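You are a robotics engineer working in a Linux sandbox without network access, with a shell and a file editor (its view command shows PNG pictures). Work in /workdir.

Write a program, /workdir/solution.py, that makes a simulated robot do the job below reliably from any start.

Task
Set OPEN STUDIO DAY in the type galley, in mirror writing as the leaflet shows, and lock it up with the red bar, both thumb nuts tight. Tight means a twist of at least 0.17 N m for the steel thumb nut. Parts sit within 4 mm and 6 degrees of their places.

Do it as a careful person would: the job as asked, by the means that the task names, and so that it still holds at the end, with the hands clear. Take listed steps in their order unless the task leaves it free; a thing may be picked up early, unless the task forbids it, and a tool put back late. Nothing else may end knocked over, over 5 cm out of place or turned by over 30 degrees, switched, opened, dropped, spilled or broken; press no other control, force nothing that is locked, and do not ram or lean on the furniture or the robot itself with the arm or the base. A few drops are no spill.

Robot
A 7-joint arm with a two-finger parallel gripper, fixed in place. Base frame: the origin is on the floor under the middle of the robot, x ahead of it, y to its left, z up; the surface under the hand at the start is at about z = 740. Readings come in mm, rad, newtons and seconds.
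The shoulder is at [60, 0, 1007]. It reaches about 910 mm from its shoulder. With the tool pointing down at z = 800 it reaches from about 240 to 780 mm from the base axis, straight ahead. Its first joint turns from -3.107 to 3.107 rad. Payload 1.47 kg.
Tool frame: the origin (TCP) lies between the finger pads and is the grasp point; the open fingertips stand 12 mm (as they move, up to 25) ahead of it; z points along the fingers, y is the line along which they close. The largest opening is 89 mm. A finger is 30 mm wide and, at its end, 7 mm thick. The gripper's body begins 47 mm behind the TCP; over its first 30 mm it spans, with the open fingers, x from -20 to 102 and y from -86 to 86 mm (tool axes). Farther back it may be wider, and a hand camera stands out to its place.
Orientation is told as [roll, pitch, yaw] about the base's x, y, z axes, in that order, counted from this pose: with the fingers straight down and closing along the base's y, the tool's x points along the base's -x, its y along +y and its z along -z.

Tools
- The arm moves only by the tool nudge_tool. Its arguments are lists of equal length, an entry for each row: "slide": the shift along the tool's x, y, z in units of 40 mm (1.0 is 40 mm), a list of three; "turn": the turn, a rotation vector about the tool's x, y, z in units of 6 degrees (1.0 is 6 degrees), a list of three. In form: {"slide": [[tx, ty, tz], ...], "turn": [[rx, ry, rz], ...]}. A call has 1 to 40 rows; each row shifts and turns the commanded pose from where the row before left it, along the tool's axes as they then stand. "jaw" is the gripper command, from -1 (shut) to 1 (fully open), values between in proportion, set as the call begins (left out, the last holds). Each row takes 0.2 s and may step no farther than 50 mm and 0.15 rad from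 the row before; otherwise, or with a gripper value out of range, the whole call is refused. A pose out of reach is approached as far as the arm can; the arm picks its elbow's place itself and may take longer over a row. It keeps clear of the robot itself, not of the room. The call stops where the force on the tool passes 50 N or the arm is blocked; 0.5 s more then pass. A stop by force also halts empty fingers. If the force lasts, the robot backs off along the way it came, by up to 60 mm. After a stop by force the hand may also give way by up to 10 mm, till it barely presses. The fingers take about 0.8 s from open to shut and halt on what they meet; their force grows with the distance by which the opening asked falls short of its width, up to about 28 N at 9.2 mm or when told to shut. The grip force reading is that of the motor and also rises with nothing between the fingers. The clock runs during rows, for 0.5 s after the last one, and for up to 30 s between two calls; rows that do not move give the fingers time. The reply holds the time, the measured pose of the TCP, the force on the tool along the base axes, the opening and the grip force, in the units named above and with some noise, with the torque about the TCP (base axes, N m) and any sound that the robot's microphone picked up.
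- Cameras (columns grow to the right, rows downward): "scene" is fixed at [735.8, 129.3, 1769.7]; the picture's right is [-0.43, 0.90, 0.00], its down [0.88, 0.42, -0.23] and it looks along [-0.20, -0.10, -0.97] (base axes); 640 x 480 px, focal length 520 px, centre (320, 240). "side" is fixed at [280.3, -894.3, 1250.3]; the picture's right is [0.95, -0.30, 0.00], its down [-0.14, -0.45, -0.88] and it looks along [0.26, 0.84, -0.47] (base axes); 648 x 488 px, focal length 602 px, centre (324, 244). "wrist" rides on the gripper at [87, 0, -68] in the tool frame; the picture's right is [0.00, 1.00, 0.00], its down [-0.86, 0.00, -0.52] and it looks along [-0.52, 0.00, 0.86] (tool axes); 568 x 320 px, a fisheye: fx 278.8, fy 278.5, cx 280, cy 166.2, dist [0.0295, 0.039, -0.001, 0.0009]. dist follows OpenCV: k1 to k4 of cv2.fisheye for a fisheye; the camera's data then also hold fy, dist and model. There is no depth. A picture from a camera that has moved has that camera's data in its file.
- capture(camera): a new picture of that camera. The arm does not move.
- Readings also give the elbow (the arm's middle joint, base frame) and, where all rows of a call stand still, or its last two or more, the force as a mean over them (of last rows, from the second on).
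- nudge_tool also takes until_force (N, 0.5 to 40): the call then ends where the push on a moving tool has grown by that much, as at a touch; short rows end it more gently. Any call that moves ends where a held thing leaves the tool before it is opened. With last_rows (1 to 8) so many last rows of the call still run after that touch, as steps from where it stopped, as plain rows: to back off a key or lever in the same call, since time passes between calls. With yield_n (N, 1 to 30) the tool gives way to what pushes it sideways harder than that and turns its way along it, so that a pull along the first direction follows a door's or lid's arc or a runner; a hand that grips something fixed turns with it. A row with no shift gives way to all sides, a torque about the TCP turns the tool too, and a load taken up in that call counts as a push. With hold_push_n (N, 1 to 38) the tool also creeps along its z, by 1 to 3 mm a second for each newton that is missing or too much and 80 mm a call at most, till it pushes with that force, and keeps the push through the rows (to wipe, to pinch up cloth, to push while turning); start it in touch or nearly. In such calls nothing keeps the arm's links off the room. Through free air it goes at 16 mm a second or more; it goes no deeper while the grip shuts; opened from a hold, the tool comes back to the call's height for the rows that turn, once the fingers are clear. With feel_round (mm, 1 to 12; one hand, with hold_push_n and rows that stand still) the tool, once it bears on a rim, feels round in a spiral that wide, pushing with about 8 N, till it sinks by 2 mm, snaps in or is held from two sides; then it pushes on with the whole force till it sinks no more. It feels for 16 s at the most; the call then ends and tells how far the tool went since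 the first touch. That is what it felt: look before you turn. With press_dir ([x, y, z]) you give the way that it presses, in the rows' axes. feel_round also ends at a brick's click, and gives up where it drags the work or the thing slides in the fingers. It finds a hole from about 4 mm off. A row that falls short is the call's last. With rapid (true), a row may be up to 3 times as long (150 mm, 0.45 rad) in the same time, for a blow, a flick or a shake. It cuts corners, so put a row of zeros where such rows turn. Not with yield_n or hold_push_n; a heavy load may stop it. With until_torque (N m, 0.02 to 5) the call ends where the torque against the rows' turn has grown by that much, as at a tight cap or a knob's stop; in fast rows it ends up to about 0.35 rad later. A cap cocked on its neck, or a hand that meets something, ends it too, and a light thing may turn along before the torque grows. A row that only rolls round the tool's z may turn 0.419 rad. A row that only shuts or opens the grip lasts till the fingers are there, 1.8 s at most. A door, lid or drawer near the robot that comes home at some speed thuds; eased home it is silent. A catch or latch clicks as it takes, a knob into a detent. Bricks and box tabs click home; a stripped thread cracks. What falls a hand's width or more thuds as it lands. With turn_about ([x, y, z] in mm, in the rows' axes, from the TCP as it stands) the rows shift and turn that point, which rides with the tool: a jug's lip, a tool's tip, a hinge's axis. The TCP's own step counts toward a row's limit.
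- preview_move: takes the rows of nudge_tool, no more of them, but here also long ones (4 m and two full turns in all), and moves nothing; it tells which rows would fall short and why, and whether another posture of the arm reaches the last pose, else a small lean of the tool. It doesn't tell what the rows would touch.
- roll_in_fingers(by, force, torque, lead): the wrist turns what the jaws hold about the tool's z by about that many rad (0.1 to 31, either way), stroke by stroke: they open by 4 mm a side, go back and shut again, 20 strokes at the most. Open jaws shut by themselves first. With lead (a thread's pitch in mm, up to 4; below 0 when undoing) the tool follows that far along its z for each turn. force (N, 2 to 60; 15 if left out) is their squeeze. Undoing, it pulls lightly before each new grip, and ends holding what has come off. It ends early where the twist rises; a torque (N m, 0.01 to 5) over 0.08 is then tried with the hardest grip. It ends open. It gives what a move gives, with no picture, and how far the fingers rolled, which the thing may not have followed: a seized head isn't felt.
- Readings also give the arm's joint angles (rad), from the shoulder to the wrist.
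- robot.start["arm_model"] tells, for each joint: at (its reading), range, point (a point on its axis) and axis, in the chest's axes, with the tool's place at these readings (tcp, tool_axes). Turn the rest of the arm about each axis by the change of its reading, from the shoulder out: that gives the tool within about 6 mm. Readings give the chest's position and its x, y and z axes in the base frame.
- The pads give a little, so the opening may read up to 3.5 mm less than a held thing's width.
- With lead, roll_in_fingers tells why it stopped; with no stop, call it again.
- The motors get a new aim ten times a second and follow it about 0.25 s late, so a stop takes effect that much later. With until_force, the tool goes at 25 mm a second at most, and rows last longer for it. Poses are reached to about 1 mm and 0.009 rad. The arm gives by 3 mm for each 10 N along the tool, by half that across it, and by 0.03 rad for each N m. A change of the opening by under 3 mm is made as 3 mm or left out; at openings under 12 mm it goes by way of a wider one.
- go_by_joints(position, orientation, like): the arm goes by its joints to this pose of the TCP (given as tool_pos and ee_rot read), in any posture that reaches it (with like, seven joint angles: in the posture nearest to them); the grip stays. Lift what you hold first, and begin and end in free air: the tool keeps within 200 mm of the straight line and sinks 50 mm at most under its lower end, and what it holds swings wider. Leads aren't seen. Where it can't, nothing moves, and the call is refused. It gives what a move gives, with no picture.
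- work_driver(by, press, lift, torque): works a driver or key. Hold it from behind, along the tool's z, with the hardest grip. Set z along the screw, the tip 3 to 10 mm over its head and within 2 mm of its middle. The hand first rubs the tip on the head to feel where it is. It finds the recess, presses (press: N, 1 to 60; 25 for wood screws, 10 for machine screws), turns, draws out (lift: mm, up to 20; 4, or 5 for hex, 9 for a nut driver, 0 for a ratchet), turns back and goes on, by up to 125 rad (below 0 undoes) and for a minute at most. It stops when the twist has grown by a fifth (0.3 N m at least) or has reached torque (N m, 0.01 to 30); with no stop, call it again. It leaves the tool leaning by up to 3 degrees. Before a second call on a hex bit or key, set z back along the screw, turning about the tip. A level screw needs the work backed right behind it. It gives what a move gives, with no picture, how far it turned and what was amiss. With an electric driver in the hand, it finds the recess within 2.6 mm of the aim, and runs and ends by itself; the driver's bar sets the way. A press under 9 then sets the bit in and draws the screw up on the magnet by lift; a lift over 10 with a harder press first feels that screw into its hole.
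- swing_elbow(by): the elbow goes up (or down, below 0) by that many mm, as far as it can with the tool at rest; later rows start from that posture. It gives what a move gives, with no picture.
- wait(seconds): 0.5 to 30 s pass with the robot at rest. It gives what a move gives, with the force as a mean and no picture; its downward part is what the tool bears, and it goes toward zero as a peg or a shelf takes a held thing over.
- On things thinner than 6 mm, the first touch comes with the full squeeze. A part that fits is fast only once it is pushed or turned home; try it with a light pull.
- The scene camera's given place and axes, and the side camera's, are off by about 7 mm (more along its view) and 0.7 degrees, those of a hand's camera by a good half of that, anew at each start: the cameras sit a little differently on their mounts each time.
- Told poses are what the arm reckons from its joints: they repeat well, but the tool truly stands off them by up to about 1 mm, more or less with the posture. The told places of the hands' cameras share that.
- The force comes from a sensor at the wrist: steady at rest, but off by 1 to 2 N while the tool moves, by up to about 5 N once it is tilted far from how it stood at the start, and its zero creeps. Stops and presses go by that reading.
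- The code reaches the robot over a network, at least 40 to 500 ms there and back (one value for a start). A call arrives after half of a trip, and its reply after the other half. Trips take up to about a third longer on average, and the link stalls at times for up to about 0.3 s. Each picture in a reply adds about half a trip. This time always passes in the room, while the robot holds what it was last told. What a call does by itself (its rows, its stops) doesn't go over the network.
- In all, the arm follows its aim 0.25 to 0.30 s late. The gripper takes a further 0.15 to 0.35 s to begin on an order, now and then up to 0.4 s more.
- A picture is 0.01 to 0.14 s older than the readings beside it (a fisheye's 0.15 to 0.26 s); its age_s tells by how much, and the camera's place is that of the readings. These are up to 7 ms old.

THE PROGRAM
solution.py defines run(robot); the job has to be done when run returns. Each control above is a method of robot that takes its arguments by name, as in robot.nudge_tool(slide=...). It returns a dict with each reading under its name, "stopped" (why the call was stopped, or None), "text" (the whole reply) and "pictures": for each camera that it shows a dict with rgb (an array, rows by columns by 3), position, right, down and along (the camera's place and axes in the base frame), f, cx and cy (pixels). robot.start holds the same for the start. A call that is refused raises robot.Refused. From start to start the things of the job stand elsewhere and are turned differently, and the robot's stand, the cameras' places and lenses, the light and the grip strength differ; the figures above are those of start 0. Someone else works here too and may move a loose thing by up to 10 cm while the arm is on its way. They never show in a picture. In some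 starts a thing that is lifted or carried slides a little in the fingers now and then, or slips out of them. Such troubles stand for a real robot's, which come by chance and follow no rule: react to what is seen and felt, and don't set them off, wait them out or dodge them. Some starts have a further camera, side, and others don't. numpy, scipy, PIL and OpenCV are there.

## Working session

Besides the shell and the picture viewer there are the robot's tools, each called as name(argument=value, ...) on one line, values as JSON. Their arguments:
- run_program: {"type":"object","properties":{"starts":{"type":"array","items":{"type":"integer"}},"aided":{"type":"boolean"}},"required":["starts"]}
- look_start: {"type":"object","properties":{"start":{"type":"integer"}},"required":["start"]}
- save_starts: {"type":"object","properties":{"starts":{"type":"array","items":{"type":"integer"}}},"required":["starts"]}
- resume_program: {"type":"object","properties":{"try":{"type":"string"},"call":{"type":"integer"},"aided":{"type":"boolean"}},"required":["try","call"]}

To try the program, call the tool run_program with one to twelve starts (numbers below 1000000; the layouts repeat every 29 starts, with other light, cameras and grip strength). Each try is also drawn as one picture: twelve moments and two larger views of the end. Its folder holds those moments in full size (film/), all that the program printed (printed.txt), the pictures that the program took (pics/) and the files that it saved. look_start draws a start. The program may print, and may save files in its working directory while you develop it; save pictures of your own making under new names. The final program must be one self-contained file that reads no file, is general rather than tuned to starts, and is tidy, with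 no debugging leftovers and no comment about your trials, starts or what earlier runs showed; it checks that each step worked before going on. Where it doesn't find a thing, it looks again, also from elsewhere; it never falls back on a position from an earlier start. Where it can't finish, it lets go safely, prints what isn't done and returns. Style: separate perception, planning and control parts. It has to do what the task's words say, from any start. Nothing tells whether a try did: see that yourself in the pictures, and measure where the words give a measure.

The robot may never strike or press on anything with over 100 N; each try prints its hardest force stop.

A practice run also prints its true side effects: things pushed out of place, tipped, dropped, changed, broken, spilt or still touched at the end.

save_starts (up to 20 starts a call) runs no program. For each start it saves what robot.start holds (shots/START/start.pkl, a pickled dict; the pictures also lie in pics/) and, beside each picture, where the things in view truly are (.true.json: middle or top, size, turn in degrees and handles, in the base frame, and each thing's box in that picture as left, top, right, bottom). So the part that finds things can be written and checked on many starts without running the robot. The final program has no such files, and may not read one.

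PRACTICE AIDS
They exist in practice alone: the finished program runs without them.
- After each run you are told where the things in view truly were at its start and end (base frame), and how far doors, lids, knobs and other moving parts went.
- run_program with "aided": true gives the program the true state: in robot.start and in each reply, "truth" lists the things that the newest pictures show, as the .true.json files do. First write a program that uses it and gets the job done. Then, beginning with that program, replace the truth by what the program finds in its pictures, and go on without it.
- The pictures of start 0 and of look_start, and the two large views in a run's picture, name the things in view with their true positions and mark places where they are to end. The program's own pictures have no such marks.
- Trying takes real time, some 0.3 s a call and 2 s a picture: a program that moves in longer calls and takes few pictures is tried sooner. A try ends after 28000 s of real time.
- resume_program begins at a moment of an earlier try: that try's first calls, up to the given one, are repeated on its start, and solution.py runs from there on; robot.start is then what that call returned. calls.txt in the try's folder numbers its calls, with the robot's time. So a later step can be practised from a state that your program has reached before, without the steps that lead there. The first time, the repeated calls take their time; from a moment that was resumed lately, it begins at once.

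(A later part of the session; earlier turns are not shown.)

```bash
cd /workdir && cat src/44_grips.py src/46_planner.py
```

```text
# =============================================================================
# Planning: grips
# =============================================================================

STEEPEST_PITCH, STEEPEST_ROLL = math.radians(62), math.radians(38)


@dataclass(eq=False)
class Grip:
    """A way to hold a part: the tool's pose in the part's frame.

    With a skew the hand comes down turned by that much, and the part turns to it as the fingers shut.
    """
    hold: Pose
    width: float
    depth: float = 0.0
    cost: float = 0.0
    skew: float = 0.0

    def on(self, part):
        return part.pose.turned(Z * self.skew) @ self.hold

    def span(self, part):
        """How wide the part is between the fingers before they shut."""
        return np.ptp(part.corners @ self.on(part).R[:, 1]) if self.skew else self.width


def spin_choices(shape):
    """The turns that make no odds to a part."""
    return spins(12) if shape is NUT else symmetries(shape)


def grip_axes(part):
    """Tool axes, in the part's frame, that close on two opposite faces and come from above."""
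    up = part.pose.R[2]
    if part.shape is NUT:
        closings = spins(12, first=bearing(up) + math.pi / 2) @ X
    else:
        closings = [side * way for way, size in zip(np.eye(3), part.shape.size) for side in (1, -1) if size < 70]
    for closing in closings:
        if abs(closing @ up) < math.sin(STEEPEST_ROLL):
            square = Z if abs(closing[2]) < 0.5 else X
            for pitch in np.arange(36) * math.tau / 36:
                approach = rotation(closing * pitch) @ square
                if -approach @ up > math.cos(STEEPEST_PITCH):
                    yield np.array([np.cross(closing, approach), closing, approach]).T


def grips_along(shape, axes, shallow):
    """The grips with these tool axes in which the pads cover enough of the part, the firmest first."""
    body, closing = shape.solids[0], axes[:, 1]
    if shape is NUT:
        width, area, pad = 2 * NUT_RADIUS, 20 * NUT_HEAD, 12
        asides = [0] if abs(axes[2, 2]) > 0.999 else np.arange(-9, 10, 3)
        marks = np.outer(spaced(body.low[2], body.high[2], 0.3), Z)
    else:
        width, pad = shape.size @ np.abs(closing), 15
        area = np.prod(body.high - body.low) / ((body.high - body.low) @ np.abs(closing))
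        asides = np.arange(-44, 45, 4) if shape.radius > 60 else np.arange(-12, 13, 1.5)
        grid = [[0] if abs(closing[i]) > 0.5 else spaced(body.low[i], body.high[i], 0.75) for i in range(3)]
        marks = np.stack(np.meshgrid(*grid), -1).reshape(-1, 3)
    across, _, deep = (marks @ axes).T
    depths, grips = np.r_[[4.3] if shallow else [], np.arange(6.5, 23, 1.5)], []
    for aside in asides:
        between = deep[np.abs(across - aside) < pad]
        for depth in depths if len(between) else []:
            tip = between.min() + depth
            covered = area * np.sum(between < tip) / len(marks)
            if covered > 90 and tip < between.max() + 6:
                hold = Pose(axes, axes @ [aside, 0, tip - fingertip(width)])
                grips.append(Grip(hold, width, depth, 120 / min(covered, 330) + abs(aside) / 30))
    return sorted(grips, key=lambda grip: grip.cost)


def tightness(gap):
    """The cost of passing something this closely."""
    return np.where(gap > 0.9, 1.2 / np.maximum(gap, 0.9) ** 1.5, np.inf)


# =============================================================================
# Planning: what to do next, and the ways there
# =============================================================================

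TAKING_SPREAD, RELEASE_SPREAD, ROLLING_SPREAD, OVERTRAVEL, OVERHANG = 3.5, 2.5, 8.5, 2.5, 3.5
STANDOFF, SIDE_GAP, LETTER_SETBACK, SPACING_SETBACK, BAR_DROP, NUT_GRIP_DEPTH = 42.0, 3.0, 14.0, 20.0, 10.0, 8.3
TABLE_TOP = Shape("table", [Block([-2000, -2000, -100], [2000, 2000, 0])])
LEAFLET_ROOM = Shape("leaflet", [Block([-215, -5, -70], [215, 305, 5])])


@dataclass(eq=False)
class Transfer:
    """Take a part with a grip and set it down at a pose."""
    part: Part
    grip: Grip
    goal: Pose
    cost: float


@dataclass(eq=False)
class Stroke:
    """Push something by leading the fingers, at an opening, from one pose to another."""
    start: Pose
    end: Pose
    opening: float
    cost: float


def cheapest(plans):
    return min((plan for plan in plans if plan and np.isfinite(plan.cost)), key=lambda plan: plan.cost, default=None)


class Planner:
    def __init__(self, bench, kinematics, camera):
        self.bench, self.kinematics, self.camera = bench, kinematics, camera
        self.failed_takings = []

    def obstacles(self, without=()):
        bench = self.bench
        bodies = [Body(TABLE_TOP, Pose(None, Z * bench.table)), *bench.mats, *bench.parts, bench.galley,
                  bench.leaflet and Body(LEAFLET_ROOM, bench.leaflet.pose)]
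        return [body for body in bodies if body and body not in without]

    def ease(self, rig, poses, without=()):
        """The cost of each pose for the arm and for the room that it leaves."""
        return self.kinematics.strain(poses) + tightness(clearance(rig, poses, self.obstacles(without)))

    def in_reach(self, poses):
        """Whether the arm can come down to each pose, and rise from it again."""
        tried = [*poses, *(pose @ Pose(None, -STANDOFF * Z) for pose in poses), *(pose.shifted(Z * 55) for pose in poses)]
        return np.isfinite(self.kinematics.strain(tried)).reshape(3, -1).all(0)

    # ---- ways through the air

    def flying_height(self, without=()):
        tops = [part.corners[:, 2].max() for part in self.bench.parts if part not in without]
        return max([self.bench.table + 36, *tops]) + 12

    def route(self, start, goal, rig, without=()):
        """Waypoints that rise over everything, pass the leaflet and stay within reach."""
        obstacles, height = self.obstacles(without), self.flying_height(without)
        frame = self.bench.frame
        for extra, detour in itertools.product((0, 30, 80, 160), (False, True)):
            ends = [pose.shifted(Z * max(0, height + extra - lowest(rig, pose))) for pose in (start, goal)]
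            vias = [Pose(tool_axes(yaw_and_lean(end.R)[0]), np.r_[frame([-40, 0.8 * frame.local(end.p)[1], 0])[:2], end.p[2]])
                    for end in ends if detour]
            points = [ends[0], *vias, ends[1]]
            poses = [pose for a, b in itertools.pairwise(points) for pose in self.kinematics.path(a, b, 25)]
            least = min(6, *clearance(rig, ends, obstacles)) - 0.5
            possible = np.isfinite(self.kinematics.strain(poses))
            if clearance(rig, poses, obstacles).min() > least and possible[min(possible.argmax(), 4):].all():
                break
        else:
            raise Setback("found no free way")
        return [point for point, onward in itertools.pairwise([*points, goal])
                if not point.is_near(onward) and not point.is_near(start)] + [goal]

    def viewpoints(self, target, distance, count=1, yaw=None, pitch=0.25):
        """Tool poses from which the hand's camera sees a place, each from another side."""
        outward = bearing(target - self.kinematics.shoulder)
        yaw = outward + math.pi if yaw is None else yaw
        sight = self.camera.mount.R @ [0, -math.sin(0.18), math.cos(0.18)]
        rig, poses, costs = moving_hand(FULL_OPENING), [], []
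        for turn, tip, lean in itertools.product((0, 0.3, -0.3, 0.7, -0.7, 1.2, -1.2, 1.8, -1.8, 2.5, -2.5),
                                                 (0, -0.25, 0.25, 0.5), (0, 0.35, 0.7)):
            R = tool_axes(yaw + turn, heading(outward - math.pi / 2) * lean) @ rotation(Y * (pitch + tip))
            pose = Pose(R, target - R @ (self.camera.mount.p + sight * distance))
            poses.append(pose.shifted(Z * max(0, self.flying_height() + 14 - lowest(rig, pose))))
            costs.append(0.4 * abs(turn) + 1.5 * (abs(tip) + lean))
        sides = unit([pose(self.camera.mount.p) - target for pose in poses])
        costs += self.kinematics.strain(poses) + np.where(sides[:, 2] > 0.5, 0, np.inf)
        costs[clearance(rig, poses, self.obstacles()) < AMPLE - 1] = np.inf
        chosen = []
        while len(chosen) < count and np.isfinite(costs.min()):
            chosen.append(poses[costs.argmin()])
            costs = costs + 4 * np.maximum(0, 0.75 - np.linalg.norm(sides - sides[costs.argmin()], axis=1))
        return chosen

    # ---- taking a part

    def takings(self, part, wanted, shallow=False, skews=(0,), without=()):
        """For each set of tool axes, the grips that are free where the part lies, with their costs."""
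        choices = [Grip(Pose(axes, -25 * axes[:, 2]), 0, skew=skew) for axes in grip_axes(part) if wanted(axes) for skew in skews]
        if not choices:
            return
        poses, obstacles = [choice.on(part) for choice in choices], self.obstacles([part, *without])
        efforts = self.kinematics.strain(poses) + [angle_between(pose.R[:, 2], -Z) for pose in poses]
        for effort, choice in sorted(zip(efforts, choices), key=lambda pair: pair[0]):
            grips = grips_along(part.shape, choice.hold.R, shallow) if np.isfinite(effort) else []
            grips = [replace(grip, skew=choice.skew) for grip in grips]
            if grips:
                poses = [grip.on(part) for grip in grips]
                gaps = clearance(bare_hand(grips[0].span(part), TAKING_SPREAD), poses, obstacles)
                costs = effort + tightness(gaps - 0.6) + [self._misgiving(pose) for pose in poses]
                free = [replace(grip, cost=grip.cost + cost) for grip, cost in zip(grips, costs) if np.isfinite(cost)]
                free = free and list(itertools.compress(free, self.in_reach([grip.on(part) for grip in free])))
                if free:
                    yield sorted(free, key=lambda grip: grip.cost)

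    def _misgiving(self, pose):
        """The cost of a taking that is like ones which went wrong, and no shallower."""
        likes = [(failed.inverse() @ pose) for failed in self.failed_takings]
        count = sum(length(like.p) < 50 and like.p[2] > -1.2 and min(abs(like.R[1, 1]), like.R[2, 2]) > 0.99 for like in likes)
        return count if count < 2 else np.inf

    def taking_spread(self, part, grip):
        """How far the fingers may stand off the part as they come down; None if they have no room."""
        for spread, least in ((9, 2.5), (6, 2), (4.5, 1.5), (TAKING_SPREAD, 0.5)):
            if clearance(bare_hand(grip.span(part), spread), [grip.on(part)], self.obstacles([part]))[0] > least:
                return spread
        return None

    def burden(self, part):
        """A loose part that rests on this one, if there is any."""
        lifted = [part.pose.shifted(Z * rise) for rise in (6, 15, 25)]
        slim = [Body(block("core", part.shape.size - 3, PLAIN), Pose())]
        return next((other for other in self.bench.parts if other is not part and not other.slot
                     and not other.flat and other.pose.p[2] > part.pose.p[2]
                     and clearance(slim, lifted, [other]).min() <= 0), None)

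    def blockers(self, part):
        """The loose parts that are in the way of the easiest grips on a part."""
        loose = [other for other in self.bench.parts if other is not part and not other.slot]
        for grip, *_ in itertools.islice(self.takings(part, lambda axes: True, True, without=loose), 4):
            rig = bare_hand(grip.width, TAKING_SPREAD)
            yield from (other for other in loose if clearance(rig, [grip.on(part)], [other])[0] < 2)

    # ---- setting it in the galley

    def landing(self, slot):
        """Where a part is set down, in the galley's frame, and the gap that this leaves on its right."""
        if slot.shape is NUT:
            return np.r_[slot.place[:2], STUD_HEIGHT + NUT.high[2]], 0.0
        if slot.shape is BAR:
            return slot.place + Z * BAR_DROP, 0.0
        size, right, back = slot.shape.size, INNER_HALF_WIDTH, HEAD_WALL
        for part in self.bench.parts:
            if part.slot and part.slot.line <= slot.line:
                x, y, _ = self.bench.galley.pose.local(part.pose.p) - part.shape.size / 2
                right, back = (min(right, x), back) if part.slot.line == slot.line else (right, min(back, y))
        gap = min(SIDE_GAP, (right + INNER_HALF_WIDTH - size[0]) / 2)
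        setback = LETTER_SETBACK if slot.shape in LETTERS else SPACING_SETBACK
        return [right - gap, back - setback, 0] + size * [-0.5, -0.5, 0.5], gap

    def setting_room(self, part, slot, turn, grips, height=0.0):
        """The hand's least clearance as it sets a part in its slot, turned so, with each of some like grips."""
        place, gap = self.landing(slot)
        ends = [place] if slot.shape is REGLET else [place, place + X * gap]
        rig, obstacles = bare_hand(grips[0].width, RELEASE_SPREAD), self.obstacles([part])
        return np.min([clearance(rig, [self.bench.galley.pose @ Pose(turn, end + Z * height) @ grip.hold for grip in grips], obstacles)
                       for end in ends], 0)

    def setting_costs(self, slot, turn, grips, part):
        costs = sum(tightness(self.setting_room(part, slot, turn, grips, height)) for height in (0, 3))
        if slot.shape is NUT:
            costs += [np.inf if NUT.high[2] - grip.hold([0, 0, fingertip(grip.width)])[2] > NUT_GRIP_DEPTH else 0 for grip in grips]
        if slot.shape is BAR:
            costs += [2.0 * (grip.hold.local(BAR.corners)[:, 0].max() > 84) for grip in grips]
        return costs + self.kinematics.strain([self.bench.galley.pose @ Pose(turn, self.landing(slot)[0]) @ grips[0].hold])

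    def setting(self, part, slot):
        """The best way to take a part straight to its slot with the tool upright, or None."""
        def suits(turn, axes):
            return (turn @ axes)[2, 2] < -0.999 and (part.shape is NUT or abs((turn @ axes)[1, 1]) > 0.999)

        turns, plans = spin_choices(part.shape), []
        for grips in itertools.islice(self.takings(part, lambda axes: any(suits(turn, axes) for turn in turns)), 4):
            for turn in (turn for turn in turns if suits(turn, grips[0].hold.R)):
                costs = self.setting_costs(slot, turn, grips, part) + [grip.cost for grip in grips]
                goal = self.bench.galley.pose @ Pose(turn, self.landing(slot)[0])
                grip = grips[costs.argmin()]
                plans.append(Transfer(part, grip, goal, costs.min() + self._swing(grip.on(part), goal @ grip.hold)))
        return cheapest(plans)

    def _swing(self, start, goal):
        return 0.1 * abs(np.diff(self.kinematics.solve([start, goal])[0][:, 6])[0])

    # ---- laying it down elsewhere, the right way up

    def free_spots(self, part):
        """Level places within easy reach that lie far from all else, the best first."""
        bench = self.bench
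        extent = bench.frame.local(np.vstack([mat.corners for mat in bench.mats]))
        grid = np.meshgrid(*(spaced(extent[:, i].min() + 30, extent[:, i].max() - 30, 16) for i in (0, 1)), [0])
        spots = bench.frame(np.stack(grid, -1).reshape(-1, 3))
        spots[:, 2] = bench.ground(spots)
        reach = np.linalg.norm((spots - self.kinematics.shoulder)[:, :2], axis=1)
        level = np.all(bench.ground(spots[:, None] + ring(12) * 38) == spots[:, 2:], 1)
        room = room_round(spots + 8 * Z, [body for body in bench.things if body is not part])
        worth = (np.minimum(room, 40 + 1.5 * part.shape.radius) - 0.04 * np.linalg.norm(spots - part.pose.p, axis=1)
                 - 0.3 * np.maximum(np.abs(reach - 470) - 90, 0))
        chosen = []
        for index in np.argsort(-worth):
            if level[index] and room[index] > 25 and all(length(spots[index] - spot) > 45 for spot in chosen):
                chosen.append(spots[index])
        return chosen[:7]

    def _lyings(self, shape, axes):
        """Ways to lay down a part that is held with these axes: its rotation, the face then up, and a cost."""
        closing, approach = axes[:, 1], axes[:, 2]
        square = Z if abs(closing[2]) < 0.5 else X
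        for quarter in range(4):
            up = rotation(closing * quarter * math.pi / 2) @ square
            for short in (0, 0.13, 0.26, 0.39)[:3 + (shape is NUT)] if shape.size @ np.abs(up) < 50 else ():
                held_up = rotation(unit(np.cross(up, -approach)) * short) @ up
                lean = angle_between(held_up, -approach)
                if lean < STEEPEST_PITCH and (short == 0 or lean > 0.3):
                    yield rotation_between(held_up, Z), up, lean + 3.5 * short

    def laying(self, part, grips, spots, worst):
        """The best way to lay a part down with one of some grips of the same axes, or None."""
        shape, plans = part.shape, []
        rig, obstacles = bare_hand(grips[0].width, 5), self.obstacles([part])
        margin = [Body(block("margin", shape.size + 24, PLAIN), Pose())]
        things = [body for body in self.bench.things if body is not part]
        for R, up, cost in self._lyings(shape, grips[0].hold.R):
            if wrongness(shape, up) > worst:
                continue
            goals = [Pose(spin @ R, spot + Z * rest_height(shape, R)) for spot in spots for spin in spins(16)]
            ranks = np.repeat(np.arange(len(spots)), 16)
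            level = [np.ptp(self.bench.ground(goal(margin[0].shape.corners))) == 0 and self._on_table(goal(shape.corners)) for goal in goals]
            ahead = [goal @ grips[0].hold for goal in goals]
            costs = (cost + 0.1 * ranks + self.kinematics.strain(ahead) + np.where(level, 0, np.inf)
                     + tightness(clearance(margin, goals, things)))
            for index in np.argsort(costs)[:24]:
                if np.isfinite(costs[index]) and self.in_reach([ahead[index]])[0]:
                    each = tightness(clearance(rig, [goals[index] @ grip.hold for grip in grips], obstacles) - 0.6)
                    each += [grip.cost for grip in grips]
                    if np.isfinite(each.min()):
                        plans.append(Transfer(part, grips[each.argmin()], goals[index], costs[index] + each.min()))
                        break
        return cheapest(plans)

    def _on_table(self, points):
        extent = self.bench.frame.local(np.vstack([mat.corners for mat in self.bench.mats]))[:, :2]
        points = self.bench.frame.local(points)[:, :2]
        return np.all((points > extent.min(0) + 10) & (points < extent.max(0) - 10))

    def relaying(self, part, righting):
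        """The best way to move a part to a free place, with righting a quarter turn nearer to upright."""
        def suits(axes):
            return any(wrongness(shape, up) <= worst for _, up, _ in self._lyings(shape, axes))

        shape, spots, best = part.shape, self.free_spots(part), None
        worst = wrongness(shape, upper_face(part.pose.R)) - righting
        for skew in (0,) if shape in (NUT, REGLET, BAR) or righting else (0, 0.26, 0.45):
            for grips in self.takings(part, suits, True, {skew, -skew}):
                if best and best.cost < grips[0].cost + 0.3:
                    break
                best = cheapest([best, self.laying(part, grips, spots, worst)])
            if best:
                break
        return best

    def tipping(self, part):
        """A way to lay a long part over a mat's edge, from where it rolls off its side onto its foot."""
        bench, shape = self.bench, part.shape
        lying = Pose(rotation_between(upper_face(part.pose.R), Z))
        goals = [Pose(mat.pose.R @ side, mat.pose(side @ [along, reach + OVERHANG, BOARD.high[2]]))
                 for mat in bench.mats for side in spins(4) if (mat.pose.R @ side @ Y) @ bench.frame.R[:, 0] > -0.5
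                 for span, reach in [np.abs(side.T @ BOARD.high)[:2]]
                 for along in spaced(-1, 1, 0.25) * max(0, span - shape.high[0])]
        room = [Body(Shape("room", [Block([shape.low[0] - 5, -20, 0], [shape.high[0] + 5, 40, 10])]), Pose())]
        things = [body for body in bench.things if body is not part]
        goals = [goal @ Pose(spin, Z * rest_height(shape, lying.R)) @ lying
                 for goal, gap in zip(goals, clearance(room, goals, things)) if gap > 1 for spin in spins(2)]
        plans = []
        for grips in self.takings(part, lambda axes: (lying.R @ axes)[2, 2] < -0.98, shallow=True) if goals else []:
            poses = [goal @ grips[0].hold for goal in goals]
            costs = self.ease(bare_hand(grips[0].width, ROLLING_SPREAD), poses, [part]) + np.where(self.in_reach(poses), 0, np.inf)
            costs += 30 / (10 + room_round([goal.p for goal in goals], things))
            plans.append(Transfer(part, grips[0], goals[costs.argmin()], grips[0].cost + costs.min()))
        return cheapest(plans)

    # ---- pushing lines home, and turning the nuts

    def closing_stroke(self, part):
        """A stroke with the fingers' narrow sides that pushes a set part, and what stands behind it, up to the head."""
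        galley, way = self.bench.galley.pose, self.bench.galley.pose.R[:, 1]
        pushed = [other for other in self.bench.parts if other.slot]
        front = min(galley.local(other.corners)[:, 1].min() for other in pushed)
        x, end = galley.local(part.pose.p)[0], part.slot.place[1] - part.shape.high[1] + OVERTRAVEL
        opening, strokes = 70 if part.shape is REGLET else 0, []
        places = galley([[x, y - FINGER_HALF_WIDTH, 6 + fingertip(opening)] for y in (front - 5, end)])
        for half_turn in (0, math.pi):
            poses = [Pose(tool_axes(bearing(way) + half_turn), place) for place in places]
            cost = self.ease(bare_hand(opening), poses[:1])[0] + self.ease(bare_hand(opening), poses, pushed).max()
            strokes.append(Stroke(*poses, opening, cost))
        return cheapest(strokes)

    def free_arc(self, slot):
        """The yaw at which to begin each screwing stroke on a stud, and the stroke's angle."""
        top = self.bench.galley.pose(slot.place) + Z * (NUT.high[2] + fingertip(2 * NUT_RADIUS))
        yaws = bearing(top - self.kinematics.shoulder) + math.pi - np.linspace(-2.7, 2.7, 37)
        poses = [Pose(tool_axes(yaw), top) for yaw in yaws]
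        free = np.isfinite(self.kinematics.strain(poses))
        free &= clearance(bare_hand(2 * NUT_RADIUS, 7), poses, [Body(LEAFLET_ROOM, self.bench.leaflet.pose)]) > 8
        arcs = [(last - first, -abs(first + last - 36), first) for first in range(37)
                for last in range(first + 4, min(first + 21, 37)) if free[first:last + 1].all()]
        if not arcs:
            raise Setback("there is no room to turn the nut")
        steps, _, first = max(arcs)
        return yaws[first], steps * (yaws[0] - yaws[1])
```

```bash
cd /workdir && cat src/50_arm.py src/52_scout.py
```

```text
# =============================================================================
# Control: the arm
# =============================================================================


class Arm:
    """Moves the tool to poses in the base frame and keeps track of the commanded pose."""

    ROW_SHIFT, ROW_TURN, MAX_ROWS = 40.0, math.radians(6), 40
    FELL_SHORT = "out of reach, approached as far as the arm can"

    def __init__(self, robot):
        self.robot = robot
        self.kinematics = Kinematics(robot.start)
        self.reply = robot.start
        self.aim = self.pose

    @property
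    def pose(self):
        turn = Rotation.from_euler("xyz", self.reply["ee_rot"]).as_matrix()
        return Pose(turn @ POINTING_DOWN, self.reply["tool_pos"])

    @property
    def joints(self):
        return np.array(self.reply["joint angles"])

    @property
    def opening(self):
        return self.reply["gripper_width"]

    @property
    def force(self):
        return np.array(self.reply.get("mean force", self.reply["force"]))

    def follow(self, poses, **options):
        """Runs through the poses, a row each. True if they all ran without a stop."""
        for first in range(0, len(poses), self.MAX_ROWS):
            chain = [self.aim] + poses[first:first + self.MAX_ROWS]
            steps = [a.inverse() @ b for a, b in itertools.pairwise(chain)]
            self.reply = self.robot.nudge_tool(
                slide=[(step.p / self.ROW_SHIFT).tolist() for step in steps],
                turn=[(rotation_vector(step.R) / self.ROW_TURN).tolist() for step in steps],
                **options)
            if self.reply["stopped"] or self.FELL_SHORT in self.reply or not self.pose.is_near(chain[-1], 8, 0.08):
                self.aim = self.pose
                return False
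            self.aim = chain[-1]
        return True

    def _heed(self):
        """Draws the record of the commanded pose to within the joints' play of the measured one."""
        off = self.pose.inverse() @ self.aim
        turn = rotation_vector(off.R)
        log("heed", length(off.p), length(turn))
        self.aim = self.pose @ Pose(rotation(unit(turn) * min(length(turn), 0.004)), unit(off.p) * min(length(off.p), 0.5))

    def path(self, goal, step):
        return self.kinematics.path(self.aim, goal, step, self.joints[6])

    def move(self, goal, step=40.0, rest=0):
        """A straight move through free air; rest adds rows for the arm to come to a stand."""
        for _ in range(3):
            if self.follow(self.path(goal, step) + [goal] * rest):
                if rest:
                    self._heed()
                return
            if self.reply["stopped"]:
                break
        raise Setback(f"the arm stopped short: {self.reply['stopped'] or 'out of reach'}")

    def feel(self, goal, force, step=2.0):
        """Moves to the goal unless the tool touches something. True if it got there."""
        return self.follow(self.path(goal, step) + [goal], until_force=force)

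    def settle(self, goal, points, force, within=0.45):
        """Comes down onto the goal till some points of the tool's frame are over theirs. False at a touch.

        The joints' friction leaves a like error after each like approach, so the aim can allow for it.
        """
        aim = goal
        for _ in range(4):
            self.move(aim.shifted(Z * 5), step=15)
            if not self.feel(aim, force):
                return False
            log("  settle", goal.p - self.pose.p, rotation_vector(goal.R @ self.pose.R.T), np.abs(goal(points) - self.pose(points))[:, :2].max())
            if np.abs(goal(points) - self.pose(points))[:, :2].max() < within:
                break
            aim = aim.shifted(0.8 * (goal.p - self.pose.p)).turned(0.8 * rotation_vector(goal.R @ self.pose.R.T))
        return True

    def roll(self, by, **options):
        self.reply = self.robot.roll_in_fingers(by=by, **options)
        self.aim = self.pose
        return self.reply["fingers rolled"]

    def spin(self, by):
        """Turns the tool about its own axis, in the long rows that such a turn allows."""
        start, count = self.aim, math.ceil(abs(by) / 0.4)
        self.follow([start @ Pose(rotation(Z * by * (i + 1) / count)) for i in range(count)])

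    @property
    def twisted(self):
        """Whether the elbow has wandered far from the posture that the plans assume."""
        return abs(self.joints[Kinematics.ELBOW_SWING]) > 0.85

    @property
    def cramped(self):
        """Whether the arm is all but stretched or folded."""
        least, most = Kinematics.ELBOW_RANGE
        return not least - 0.05 < self.joints[Kinematics.ELBOW] < most + 0.05

    def go_by_joints(self, goal):
        """Goes to the goal in the plain elbow-up posture."""
        angles = Rotation.from_matrix(goal.R @ POINTING_DOWN).as_euler("xyz")
        self.reply = self.robot.go_by_joints(
            position=goal.p.tolist(), orientation=angles.tolist(),
            like=self.kinematics.solve([goal])[0][0].tolist())
        self.aim = goal
        self._heed()

    def set_opening(self, width, rows=1):
        self.follow([self.aim] * rows, jaw=float(np.clip(2 * width / FULL_OPENING - 1, -1, 1)))


# =============================================================================
# Control: looking
# =============================================================================

LOOKING_OPENING, HIGH_ABOVE = 20.0, 1100.0

# Sweeps over the bench: the camera's distance, and rows of (depth, pitch, places along the bench).
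SURVEY = 255, [(-90, 0.2, (-400, -200, 0, 200, 400)), (110, 0.35, (400, 200, 0, -200, -400))]
NEAR_SURVEY = 215, [(-150, 0.4, range(-480, 481, 160)), (0, 0.4, range(480, -481, -160)),
                    (150, 0.4, range(-480, 481, 160)), (270, 0.5, (480, 320, -320, -480))]


class Scout:
    """Takes pictures and keeps the model of the bench true to them."""

    def __init__(self, robot, arm, bench):
        self.robot, self.arm, self.bench = robot, arm, bench
        self.camera = Camera(robot.start["pictures"]["wrist"], arm.pose)
        self.told_mount = self.camera.mount
        self.planner = Planner(bench, arm.kinematics, self.camera)

    def look(self):
        picture = self.robot.capture(camera="wrist")["pictures"]["wrist"]
        return View(self.camera, picture, self.arm.pose, self.arm.opening)

    def fly(self, goal, opening):
        """Takes the empty hand to a pose, and sets its opening once it is up."""
        arm = self.arm
        rise = self.planner.flying_height() - lowest(moving_hand(arm.opening), arm.aim)
        if rise > 1.5 and not arm.follow(arm.path(arm.aim.shifted(Z * rise), 20)) and arm.reply["stopped"]:
            raise Setback("the hand is caught on something")
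        if arm.cramped:
            arm.move(arm.aim.shifted(unit((self.bench.frame.p - arm.aim.p) * (X + Y)) * 50 + Z * 10))
        if abs(arm.opening - opening) > 1.5:
            arm.set_opening(opening)
        if not arm.twisted:
            self._pass(goal)
        if arm.twisted:
            log("untwist", arm.joints)
            place = self.bench.frame([-110, 0, 210])
            with contextlib.suppress(Setback):
                self._pass(Pose(tool_axes(yaw_and_lean(arm.aim.R)[0]), place))
            if length(arm.pose.p - place) < 150:
                arm.go_by_joints(Pose(tool_axes(yaw_and_lean(goal.R)[0]), place))
            else:
                self._go_high(Pose(tool_axes(math.pi), np.r_[place[:2], HIGH_ABOVE]))
            self._pass(goal)

    def _pass(self, goal):
        for pose in self.planner.route(self.arm.aim, goal, moving_hand(self.arm.opening)):
            self.arm.move(pose, rest=pose is goal)

    def look_at(self, place, distance, count=1, **preference):
        views = []
        for pose in self.planner.viewpoints(place, distance, count, **preference):
            self.fly(pose, LOOKING_OPENING)
            views.append(self.look())
        return views

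    def sweep(self, distance, rows):
        frame = self.bench.frame
        facing = bearing(frame.R[:, 0]) + math.pi
        return [view for depth, pitch, places in rows for along in places
                for view in self.look_at(frame([depth, along, 0]), distance, yaw=facing + along / 1250, pitch=pitch)]

    def find_bench(self):
        """Finds the mats and the leaflet, and gives the view from above that shows them."""
        bench, picture = self.bench, self.robot.start["pictures"]["scene"]
        fixed = Camera(picture, Pose())
        for aside in (0.9, -0.9, 0):
            scene = [View(fixed, picture)]
            if bench.find_mats(scene, (450, 0), 620):
                bench.leaflet = None
                bench.find_leaflet(scene)
                facing = bearing(bench.frame.R[:, 0]) + math.pi
                for pose in self.planner.viewpoints(bench.frame.p, 490, yaw=facing, pitch=0.27):
                    self._go_high(pose)
                    overview = self.look()
                    if bench.find_mats([overview], bench.frame.p, 400):
                        return overview
            self._go_high(Pose(tool_axes(aside + math.pi), heading(aside) * 330 + Z * HIGH_ABOVE))
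            picture = self.robot.capture(camera="scene")["pictures"]["scene"]
        raise Setback("the mats are not to be seen")

    def _go_high(self, goal):
        arm = self.arm
        arm.move(arm.aim.shifted(Z * max(0, HIGH_ABOVE - arm.aim.p[2])))
        try:
            arm.go_by_joints(goal)
        except self.robot.Refused:
            pass
        arm.move(goal, rest=1)

    def survey(self, sweep):
        """Finds everything afresh, and calibrates the hand's camera on the way."""
        bench, self.camera.mount = self.bench, self.told_mount
        bench.forget()
        views = [self.find_bench(), *self.sweep(*sweep)]
        align_with_fingers(self.camera, views[1:])
        calibrate(self.camera, bench.mats, views, (12, 8, 5, 3), SLIDING)
        if not bench.find_galley(views, bench.frame.p, 170):
            self.find_galley()
        bench.calibrate(self.camera, views, (4, 3, 2))
        bench.find_leaflet(best_views(views, bench.leaflet.pose([0, 65, 0]), 4, 60))
        bench.find_parts(views, bench.frame.p, 620)
        bench.calibrate(self.camera, views, (3, 2, 2, 1.5))
        bench.find_parts(views, bench.frame.p, 620)
        support, _ = edge_support(bench.galley, best_views(views, bench.galley.pose.p, 4, 100), bench.parts)
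        log("survey support", support, bench.table)
        if support < 0.4 or abs(bench.table - NOMINAL_TABLE) > 6:
            raise Setback("the pictures of the bench do not agree")

    def find_galley(self):
        bench = self.bench
        place = bench.galley.pose.p if bench.galley else bench.frame.p
        for distance, reach in ((300, 130), (400, 260)):
            if bench.find_galley(self.look_at(place, distance, 3), place, reach):
                return
        raise Setback("the galley is not to be seen")

    def search(self, place=None):
        """Looks for missing parts: round a place, then over the bench, then from nearer."""
        bench = self.bench
        if place is not None:
            place = np.r_[place[:2], bench.table + 15]
            self._update(self.look_at(place, 230, 3), place, 190)
            if bench.missing:
                self._update(self.look_at(place, 300, 4), place, 260)
        for sweep in (SURVEY, NEAR_SURVEY):
            if bench.missing:
                self._update(self.sweep(*sweep), bench.frame.p, 620)

    def _update(self, views, place, half):
        bench = self.bench
        if length(bench.galley.pose.p - place) < half + 80 and bench.track_galley(views) is False:
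            self.find_galley()
        near = [part for part in bench.parts if length(part.pose.p - place) < half]
        bench.find_parts(views, place, half)
        if bench.missing:
            bench.find_perched_parts(views, place, 0.7 * half)
        bench.review(views, [part for part in near if part in bench.parts])
        bench.find_parts(views, place, half)
        bench.match_slots()

    def inspect(self, part):
        """Reads a part again from near by."""
        bench, views = self.bench, self.look_at(part.pose.p, 165, 3)
        bench.read_again(part, views)
        if part.name in bench.missing:
            self._update(views, part.pose.p, 120)
        if part.name in bench.missing:
            self.search(part.pose.p)
        for other in bench.parts:
            other.inspected |= length(other.pose.p - part.pose.p) < 10

    def check_forme(self, count=1):
        """Looks at the galley from above and brings it and what is set in it up to date."""
        bench = self.bench
        views = self.look_at(bench.galley.pose.p, 225, count, pitch=0.4)
        if not bench.track_galley(views):
            self.find_galley()
            views = self.look_at(bench.galley.pose.p, 225, count, pitch=0.4)
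        self.check_set_parts(views, bench.set_parts)

    def check_set_parts(self, views, parts):
        """Checks set parts against some views; if one seems gone, looks again from elsewhere."""
        bench = self.bench
        bench.review(views, parts)
        for part in [part for part in parts if part not in bench.parts]:
            bench.parts.append(part)
            bench.review(self.look_at(part.pose.p, 190, 2), [part])
            if part not in bench.parts:
                self.search(part.pose.p)
                break
        else:
            bench.match_slots()
```

```bash
cd /workdir && cat src/54_hand.py src/56_job.py
```

```text
# =============================================================================
# Control: handling the parts
# =============================================================================

HOVER, LEAST_DEPTH = 29.0, 5.0
TOUCH, SIDE_PUSH, PUSH = 3.0, 2.7, 3.5
NUT_TORQUE, LEAST_NUT_TORQUE, NUT_LEAD, NUT_TURNING = 0.26, 0.21, 1.0, 50.0


class Hand:
    """Takes, carries, sets and pushes parts, and checks each step by sight and touch."""

    def __init__(self, arm, scout):
        self.arm, self.scout, self.bench, self.planner = arm, scout, scout.bench, scout.planner
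        self.part = self.grip = None
        self.turned = collections.defaultdict(float)

    # ---- taking and carrying

    def take(self, part, grip):
        arm, planner = self.arm, self.planner
        opening = grip.span(part) + 2 * (planner.taking_spread(part, grip) or TAKING_SPREAD)
        expected = part.pose
        planner.failed_takings.append(grip.on(part))
        self.scout.fly(grip.on(part) @ Pose(None, -STANDOFF * Z), opening)
        if not self.bench.confirm(part, [self.scout.look()]):
            self._lose(part, f"the {part.name} is not where it was")
        if length(part.pose.p - expected.p) > 5 or planner.taking_spread(part, grip) is None:
            raise Setback(f"the {part.name} has shifted")
        goal = grip.on(part)
        arm.move(goal @ Pose(None, -(STANDOFF - 12) * Z), step=8)
        if not arm.feel(goal, TOUCH + 1, step=3):
            log("touched", grip.depth, goal.local(arm.pose.p))
            if grip.depth + goal.local(arm.pose.p)[2] < LEAST_DEPTH:
                self._withdraw()
                self._lose(part, "the fingers met something on the way down")
            arm.move(goal @ Pose(None, Z * (goal.local(arm.pose.p)[2] - 1)))
        hold = grip.hold @ goal.inverse() @ arm.pose
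        arm.set_opening(0)
        log("gripped", part.name, arm.opening, grip.width, arm.force, hold.p)
        if abs(arm.opening - grip.width + 0.5) > 2.6:
            arm.set_opening(max(opening, arm.opening + 5))
            self._withdraw()
            self._lose(part, f"the fingers did not close on the {part.name} as they should")
        planner.failed_takings.clear()
        self.part, self.grip = part, Grip(self._centred(hold, grip.hold), arm.opening)
        self._track()

    @staticmethod
    def _centred(hold, planned):
        """The hold once the closing fingers have squared the part and drawn it to their middle."""
        R = rotation_between(hold.R[:, 1], planned.R[:, 1]) @ hold.R
        return Pose(R, hold.p - R[:, 1] * (hold.p @ R[:, 1]))

    def _come_down(self, goal):
        if not self.arm.feel(goal, TOUCH + 1, step=3):
            self._withdraw()
            raise Setback("the fingers met something on the way down", goal.p)

    def _withdraw(self):
        self.arm.move(self.arm.aim @ Pose(None, -STANDOFF * Z), step=10, rest=1)

    def _lose(self, part, why):
        """Forgets a part, so that it is searched for anew."""
        self.part = None
        self.bench.parts.remove(part)
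        raise Setback(why, part.pose.p)

    def _track(self):
        """Moves the model of the held part with the tool, or gives it up if it has left the fingers."""
        self.part.pose = self.arm.pose @ self.grip.hold.inverse()
        if self.arm.opening < self.grip.width - 3 or "left the tool" in (self.arm.reply["stopped"] or ""):
            self._lose(self.part, f"the {self.part.name} slipped out")

    def carry(self, goal):
        """Takes the held part to a pose."""
        rig = [*bare_hand(self.grip.width), Body(self.part.shape, self.grip.hold.inverse())]
        route = self.planner.route(self.arm.aim, goal @ self.grip.hold, rig, [self.part])
        for pose in route:
            self._move(pose, step=12 if length((pose.p - self.arm.aim.p)[:2]) < 1 else 30, rest=pose is route[-1])

    def _move(self, pose, **options):
        try:
            self.arm.move(pose, **options)
        finally:
            self._track()

    def _feel(self, shift, force=TOUCH, step=2.0):
        """Shifts the held part unless it touches something. True if it went all the way."""
        free = self.arm.feel(self.arm.aim.shifted(shift), force, step)
        self._track()
        return free

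    def look_in_hand(self):
        """Measures how the part now sits in the fingers. Gives the view, or None if it shows no such part."""
        view = self.scout.look()
        pose = self.bench.held_pose(self.part, view)
        if pose is None:
            return None
        self.part.pose, self.grip.hold = pose, pose.inverse() @ view.tool
        return view

    def release(self, spread):
        self.arm.set_opening(self.grip.width + 2 * spread + 0.6)
        self.part = None
        self._withdraw()

    # ---- laying a part down

    def lay_down(self, goal):
        """Lays the held part down on the bench, and finds it again there."""
        above = goal.shifted(Z * 12)
        self.carry(above)
        rig = bare_hand(self.grip.width, 5)
        if self.look_in_hand() and clearance(rig, [goal @ self.grip.hold], self.planner.obstacles([self.part]))[0] > 0:
            self._move(above @ self.grip.hold, step=10)
        self._put(20)

    def tip_over(self, goal):
        """Lays the held part over a mat's edge and opens just so far that it rolls a quarter turn."""
        self.carry(goal.shifted(Z * 12))
        self.look_in_hand()
        self.arm.settle(goal.shifted(Z * 3) @ self.grip.hold, self.grip.hold.local(self.part.shape.corners), TOUCH, 0.8)
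        self._put(8, ROLLING_SPREAD)

    def let_go(self):
        """Frees the hand of what it holds, on a free place if there is one."""
        plan = self.planner.laying(self.part, [self.grip], self.planner.free_spots(self.part), 2)
        if plan:
            self.lay_down(plan.goal)
        else:
            self._put(120)

    def _put(self, reach, spread=5):
        part = self.part
        self._feel(-Z * reach)
        self.release(spread)
        self.bench.parts.remove(part)
        self.scout.search(part.pose.p)

    # ---- setting a part in the galley

    def _over(self, turn, place, height):
        """The held part's pose with its foot at a height over a place in the galley."""
        return self.bench.galley.pose @ Pose(turn, np.r_[place[:2], height + self.part.shape.high[2]])

    def _height(self):
        """How high the held part's foot is over the galley's bed."""
        return self.bench.galley.pose.local(self.part.pose.p)[2] - self.part.shape.high[2]

    def _sight(self, slot, turn):
        """Looks afresh at the held part and the galley under it. Gives how much higher than planned to let go."""
        name, view = self.part.name, self.look_in_hand()
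        if not view:
            raise Setback(f"the {name} does not sit in the fingers as it should")
        if self.bench.track_galley([view]) is False:
            raise Setback("the galley has been moved", self.bench.galley.pose.p)
        room = functools.partial(self.planner.setting_room, self.part, slot, turn, [self.grip])
        lift = np.clip(1.2 - room()[0], 0, 5 if slot.shape is BAR else 2)
        log("room", room()[0], room(lift)[0])
        if room(lift)[0] < -0.3:
            raise Setback(f"the {name} has slid too far in the fingers")
        return lift

    def _descend(self, turn, place, start, end, exact=False):
        """Lowers the held part over a place from one height to another. True if it touched nothing."""
        tool = self._over(turn, place, start) @ self.grip.hold
        if not exact:
            self._move(tool, step=8)
        elif not self.arm.settle(tool, self.grip.hold.local(self.part.shape.corners), TOUCH):
            self._track()
            return False
        return self._feel(Z * (end - start), step=1.5 if exact else 2.0)

    def _rise(self, height):
        self._move(self.arm.aim.shifted(Z * (height - self._height())), step=8, rest=1)

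    def _pack(self, reach):
        """Pushes the held part sideways against what stands to its right."""
        right = self.bench.galley.pose.R[:, 0]
        self._feel(right * reach, SIDE_PUSH, step=0.6)
        log("packed", self.bench.galley.pose.local(self.part.pose.p), self.arm.force, self.arm.reply["stopped"])
        self._move(self.arm.aim.shifted(right * ((self.arm.pose.p - self.arm.aim.p) @ right - 0.8)))

    def _seat(self, part, slot, place, turn):
        part.slot, part.flat, part.pose = slot, True, self.bench.galley.pose @ Pose(turn, place)

    def set_type(self, slot, turn):
        """Sets a letter, quad or reglet a little short of its line, close against what stands to its right."""
        part, bench = self.part, self.bench
        self.carry(self._over(turn, self.planner.landing(slot)[0], HOVER))
        for attempt in range(6):
            self._sight(slot, turn)
            place, gap = self.planner.landing(slot)
            if slot.shape is REGLET:
                aside = 0.9 * (-1) ** attempt * ((attempt + 1) // 2)
                self._descend(turn, place + X * aside, WALL_HEIGHT + 2.5, -3, exact=True)
            else:
                aside = SIDE_GAP + 0.7 * attempt
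                if self._descend(turn, place + X * (gap - aside), HOVER, WALL_HEIGHT + 3 if slot.ends_line else 2):
                    self._pack(aside + 1.5 + 2 * max(0, 1.2 - gap))
                    self._feel(-Z * (self._height() + 3), step=1.5)
            log("down", part.name, self._height(), bench.galley.pose.local(part.pose.p) - place, gap, self.arm.reply["stopped"])
            if self._height() < 3:
                break
            self._rise(HOVER)
        else:
            raise Setback(f"the {part.name} does not go down into the galley")
        place[:2] = bench.galley.pose.local(part.pose.p)[:2]
        self.release(RELEASE_SPREAD)
        self._seat(part, slot, place, turn)
        view = self.scout.look()
        bench.track_galley([view])
        self.scout.check_set_parts([view], [other for other in bench.set_parts if other.slot.line == slot.line])
        log("set", part.name, *(self.bench.offset(part) if part.slot and part in self.bench.parts else ["LOST"]))

    def set_bar(self, slot, turn):
        """Threads the bar over both studs, and lets it slide down them."""
        part = self.part
        self.carry(self._over(turn, slot.place, HOVER))
        for aside in [np.zeros(3), *ring(4) * 0.8, *ring(6) * 1.5]:
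            drop = BAR_DROP + self._sight(slot, turn)
            self._descend(turn, slot.place + aside, STUD_HEIGHT + 2.5, drop, exact=True)
            log("thread", self._height(), self.bench.galley.pose.local(self.part.pose.p) - slot.place, self.arm.reply["stopped"])
            if self._height() < drop + 2:
                break
            self._rise(HOVER)
        else:
            raise Setback("the red bar does not go over the studs")
        self.release(RELEASE_SPREAD)
        self._seat(part, slot, slot.place, turn)

    def set_nut(self, slot):
        """Sets the held nut on its stud and gives it a first turn."""
        part, (yaw, stroke) = self.part, self.planner.free_arc(slot)
        self.carry(self._over(self._upright(yaw), slot.place, HOVER))
        self._sight(slot, self._upright(yaw))
        turn = self._upright(yaw)
        if length(self.grip.hold.inverse().p[:2]) > 2.2 or angle_between(self.grip.hold.R[:, 2], -Z) > 0.12:
            raise Setback("the nut sits askew in the fingers")
        self._descend(turn, slot.place, STUD_HEIGHT + 3, STUD_HEIGHT - 4, exact=True)
        log("nut down", self._height(), self.bench.galley.pose.local(self.part.pose.p) - slot.place, self.grip.hold.p, self.arm.reply["stopped"])
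        self.part = None
        self._seat(part, slot, slot.place + Z * (STUD_HEIGHT - BAR.size[2]), turn)
        self.turned[slot] = self.arm.roll(stroke, force=15, torque=NUT_TORQUE, lead=NUT_LEAD)

    def _upright(self, yaw):
        """The held nut's axes in the galley's frame when it stands upright and the tool has a yaw."""
        turn = self.bench.galley.pose.R.T @ tool_axes(yaw) @ self.grip.hold.R.T
        return rotation_between(turn[:, 2], Z) @ turn

    def tighten(self, nut):
        """Turns a nut down its stud, stroke by stroke, until the wrist feels the twist asked for."""
        arm, bench, slot = self.arm, self.bench, nut.slot
        (yaw, stroke), thread = self.planner.free_arc(slot), STUD_HEIGHT - BAR.size[2]

        def grip():
            rise = max(0, thread - self.turned[slot] * NUT_LEAD / math.tau)
            nut.pose = Pose(nut.pose.R, bench.galley.pose(slot.place + Z * rise))
            return Pose(tool_axes(yaw), nut.pose.p + Z * (NUT.high[2] - NUT_GRIP_DEPTH + 0.8 + fingertip(2 * NUT_RADIUS)))

        self.scout.fly(grip().shifted(Z * 30), 2 * NUT_RADIUS + 13)
        view = self.scout.look()
        if bench.track_galley([view]) is False or not bench.confirm(nut, [view]) or length(bench.offset(nut)[0][:2]) > 3:
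            self.turned[slot] = 0.0
            self._lose(nut, "the nut is not on its stud")
        self._come_down(grip())
        for _ in range(math.ceil(NUT_TURNING / stroke)):
            torque = NUT_TORQUE if self.turned[slot] < NUT_TURNING else LEAST_NUT_TORQUE
            self.turned[slot] += arm.roll(stroke, force=15, torque=torque, lead=NUT_LEAD)
            log("rolled", self.turned[slot], arm.reply["strokes"], arm.reply["stopped"], self.bench.galley.pose.local(arm.pose.p), arm.joints[6], arm.opening)
            if arm.reply["stopped"]:
                nut.home = "torque asked for" in arm.reply["stopped"]
                break
            arm.spin(-((yaw - yaw_and_lean(arm.aim.R)[0] + 1) % math.tau - 1))
            arm.move(grip(), rest=1)
        grip()
        self._withdraw()

    # ---- pushing lines home

    def close_up(self, part):
        """Pushes a set part, and the line behind it, up to the head. Gives by how much it fell short."""
        arm, bench, stroke = self.arm, self.bench, self.planner.closing_stroke(part)
        if not stroke:
            raise Setback("there is no room for the fingers", part.pose.p)
        self.scout.fly(stroke.start.shifted(Z * 28), stroke.opening)
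        self._come_down(stroke.start)
        end, way = stroke.end, bench.galley.pose.R[:, 1]
        if (end.p - arm.aim.p) @ way < 7 or arm.feel(end.shifted(-6 * way), PUSH):
            arm.feel(end, PUSH, step=0.6)
        short = max(0, (end.p - arm.pose.p) @ way - OVERTRAVEL)
        log("pushed", part.name, (end.p - arm.pose.p) @ way - OVERTRAVEL, arm.force, arm.reply["stopped"])
        arm.move(arm.aim.shifted(-4 * way), step=4)
        for other in bench.set_parts:
            if other is part or other.slot.line < part.slot.line:
                other.pose = other.pose.shifted(way * max(0, -bench.offset(other)[0][1] - short))
        return short


# =============================================================================
# Control: the job
# =============================================================================

MOST_STEPS_PER_SLOT, MOST_SEARCHES = 24, 3
PLACE_TOLERANCE, ANGLE_TOLERANCE = 4.0, math.radians(6)


class Job:
    """Fills the slots in the leaflet's order, always going by what is seen now."""

    def __init__(self, robot):
        self.robot, self.arm, self.bench = robot, Arm(robot), Bench()
        self.scout = Scout(robot, self.arm, self.bench)
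        self.planner, self.hand = self.scout.planner, Hand(self.arm, self.scout)
        self.pushes, self.searches, self.setback = collections.Counter(), collections.Counter(), None

    def run(self):
        try:
            if any(self.attempt(self.scout.survey, sweep) for sweep in (SURVEY, NEAR_SURVEY, SURVEY)):
                self.work()
        finally:
            self.stand_clear()
            self.report()

    def attempt(self, step, *arguments):
        """Takes a step. False if it met a setback, which is then kept for the recovery."""
        self.setback = None
        try:
            step(*arguments)
        except (Setback, self.robot.Refused) as trouble:
            print(f"Setback: {trouble}.")
            self.setback = trouble
        return self.setback is None

    def open_slots(self):
        """The slots that are empty or, for the nuts, not yet tight."""
        done = [part.slot for part in self.bench.set_parts if part.home or part.shape is not NUT]
        return [slot for slot in SLOTS if slot not in done]

    def work(self):
        steps, checked = collections.Counter(), False
        while self.setback or self.open_slots() or not checked:
            slot = next(iter(self.open_slots()), None)
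            steps[slot] += 1
            if steps[slot] > MOST_STEPS_PER_SLOT or self.searches[slot] > MOST_SEARCHES:
                return
            if self.setback:
                self.attempt(self.recover, getattr(self.setback, "place", None))
            elif slot:
                self.attempt(self.advance, slot)
            else:
                checked = self.attempt(self.scout.check_forme, 2) and not self.open_slots()

    def recover(self, place):
        if self.hand.part:
            self.hand.let_go()
        if place is not None:
            self.scout.search(place)

    def advance(self, slot):
        """Takes one step toward filling a slot."""
        bench = self.bench
        strays = bench.strays()
        if not strays and slot.shape is not REGLET and self.slack_parts(slot):
            return self.close_up(self.slack_parts(slot))
        if slot not in bench.empty_slots:
            return self.hand.tighten(next(part for part in bench.parts if part.slot is slot))
        loose = [part for part in bench.parts if part.shape is slot.shape and not part.slot]
        if not loose and not strays:
            self.searches[slot] += 1
            return self.scout.search(bench.galley.pose.p)
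        part = max(loose or strays, key=lambda part: (part in strays, bench.frame.local(part.pose.p)[1]))
        first = next((stray for stray in strays if stray is not part), part)
        first = self.planner.burden(first) or first
        if first.doubtful:
            return self.scout.inspect(first)
        plan = self.planner.setting(part, slot) if first is part and part in loose else None
        log("== slot", SLOTS.index(slot), first.name, first.pose.p, plan and plan.cost)
        if plan:
            self.set(plan, slot)
        else:
            self.rearrange(first)

    def set(self, plan, slot):
        turn = self.bench.galley.pose.R.T @ plan.goal.R
        self.hand.take(plan.part, plan.grip)
        if slot.shape is NUT:
            self.hand.set_nut(slot)
        elif slot.shape is BAR:
            self.hand.set_bar(slot, turn)
            self.scout.check_forme(2)
            plan.part.home = plan.part.slot is slot
        else:
            self.hand.set_type(slot, turn)

    def rearrange(self, part):
        """Rights a part, or brings it to a free place, or else clears a neighbour away from it."""
        planner, wrong = self.planner, wrongness(part.shape, upper_face(part.pose.R))
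        log("== rearrange", part.name, part.pose.p, wrong, part.flat)
        plan = planner.tipping(part) if wrong and part.flat and part.shape in (REGLET, BAR) else None
        if plan:
            self.hand.take(plan.part, plan.grip)
            return self.hand.tip_over(plan.goal)
        plans = itertools.chain((planner.relaying(part, righting) for righting in ([1, 0] if wrong else [0])),
                                (planner.relaying(other, 0) for other in planner.blockers(part)))
        plan = next(filter(None, plans), None)
        if plan is None:
            self.bench.parts.remove(part)
            raise Setback(f"found no grip on the {part.name}", part.pose.p)
        self.hand.take(plan.part, plan.grip)
        self.hand.lay_down(plan.goal)

    def slack_parts(self, slot):
        """The parts of the line before a slot that have yet to be pushed up to the head."""
        return [part for part in self.bench.set_parts
                if part.slot.line == slot.line - 1 < len(FORME) and not part.home and not self.bench.is_enclosed(part)]

    def close_up(self, parts):
        """Pushes parts home; one that stops at the same place time and again is as far as it goes."""
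        for part in parts:
            short = self.hand.close_up(part)
            part.home = short < 1.8 + 0.5 * self.pushes[part.slot]
            self.pushes[part.slot] += 1
        self.scout.check_forme()

    def stand_clear(self):
        if self.hand.part:
            self.attempt(self.hand.let_go)
        self.attempt(self.arm.move, self.arm.aim.shifted(Z * np.clip(self.bench.table + 200 - self.arm.aim.p[2], 0, 120)))

    def report(self):
        faults = [f"the {slot.shape.name} of line {slot.line + 1} is not set" for slot in self.bench.empty_slots]
        for part in self.bench.set_parts:
            shift, angle = self.bench.offset(part)
            if length(shift) > PLACE_TOLERANCE or angle > ANGLE_TOLERANCE:
                faults.append(f"the {part.name} of line {part.slot.line + 1} is {length(shift):.0f} mm off its place")
            if part.shape is NUT and not part.home:
                faults.append("a thumb nut is not tight")
        print("Not done: " + "; ".join(faults) + "." if faults else "The forme is set and locked up.")


def run(robot):
    Job(robot).run()
```

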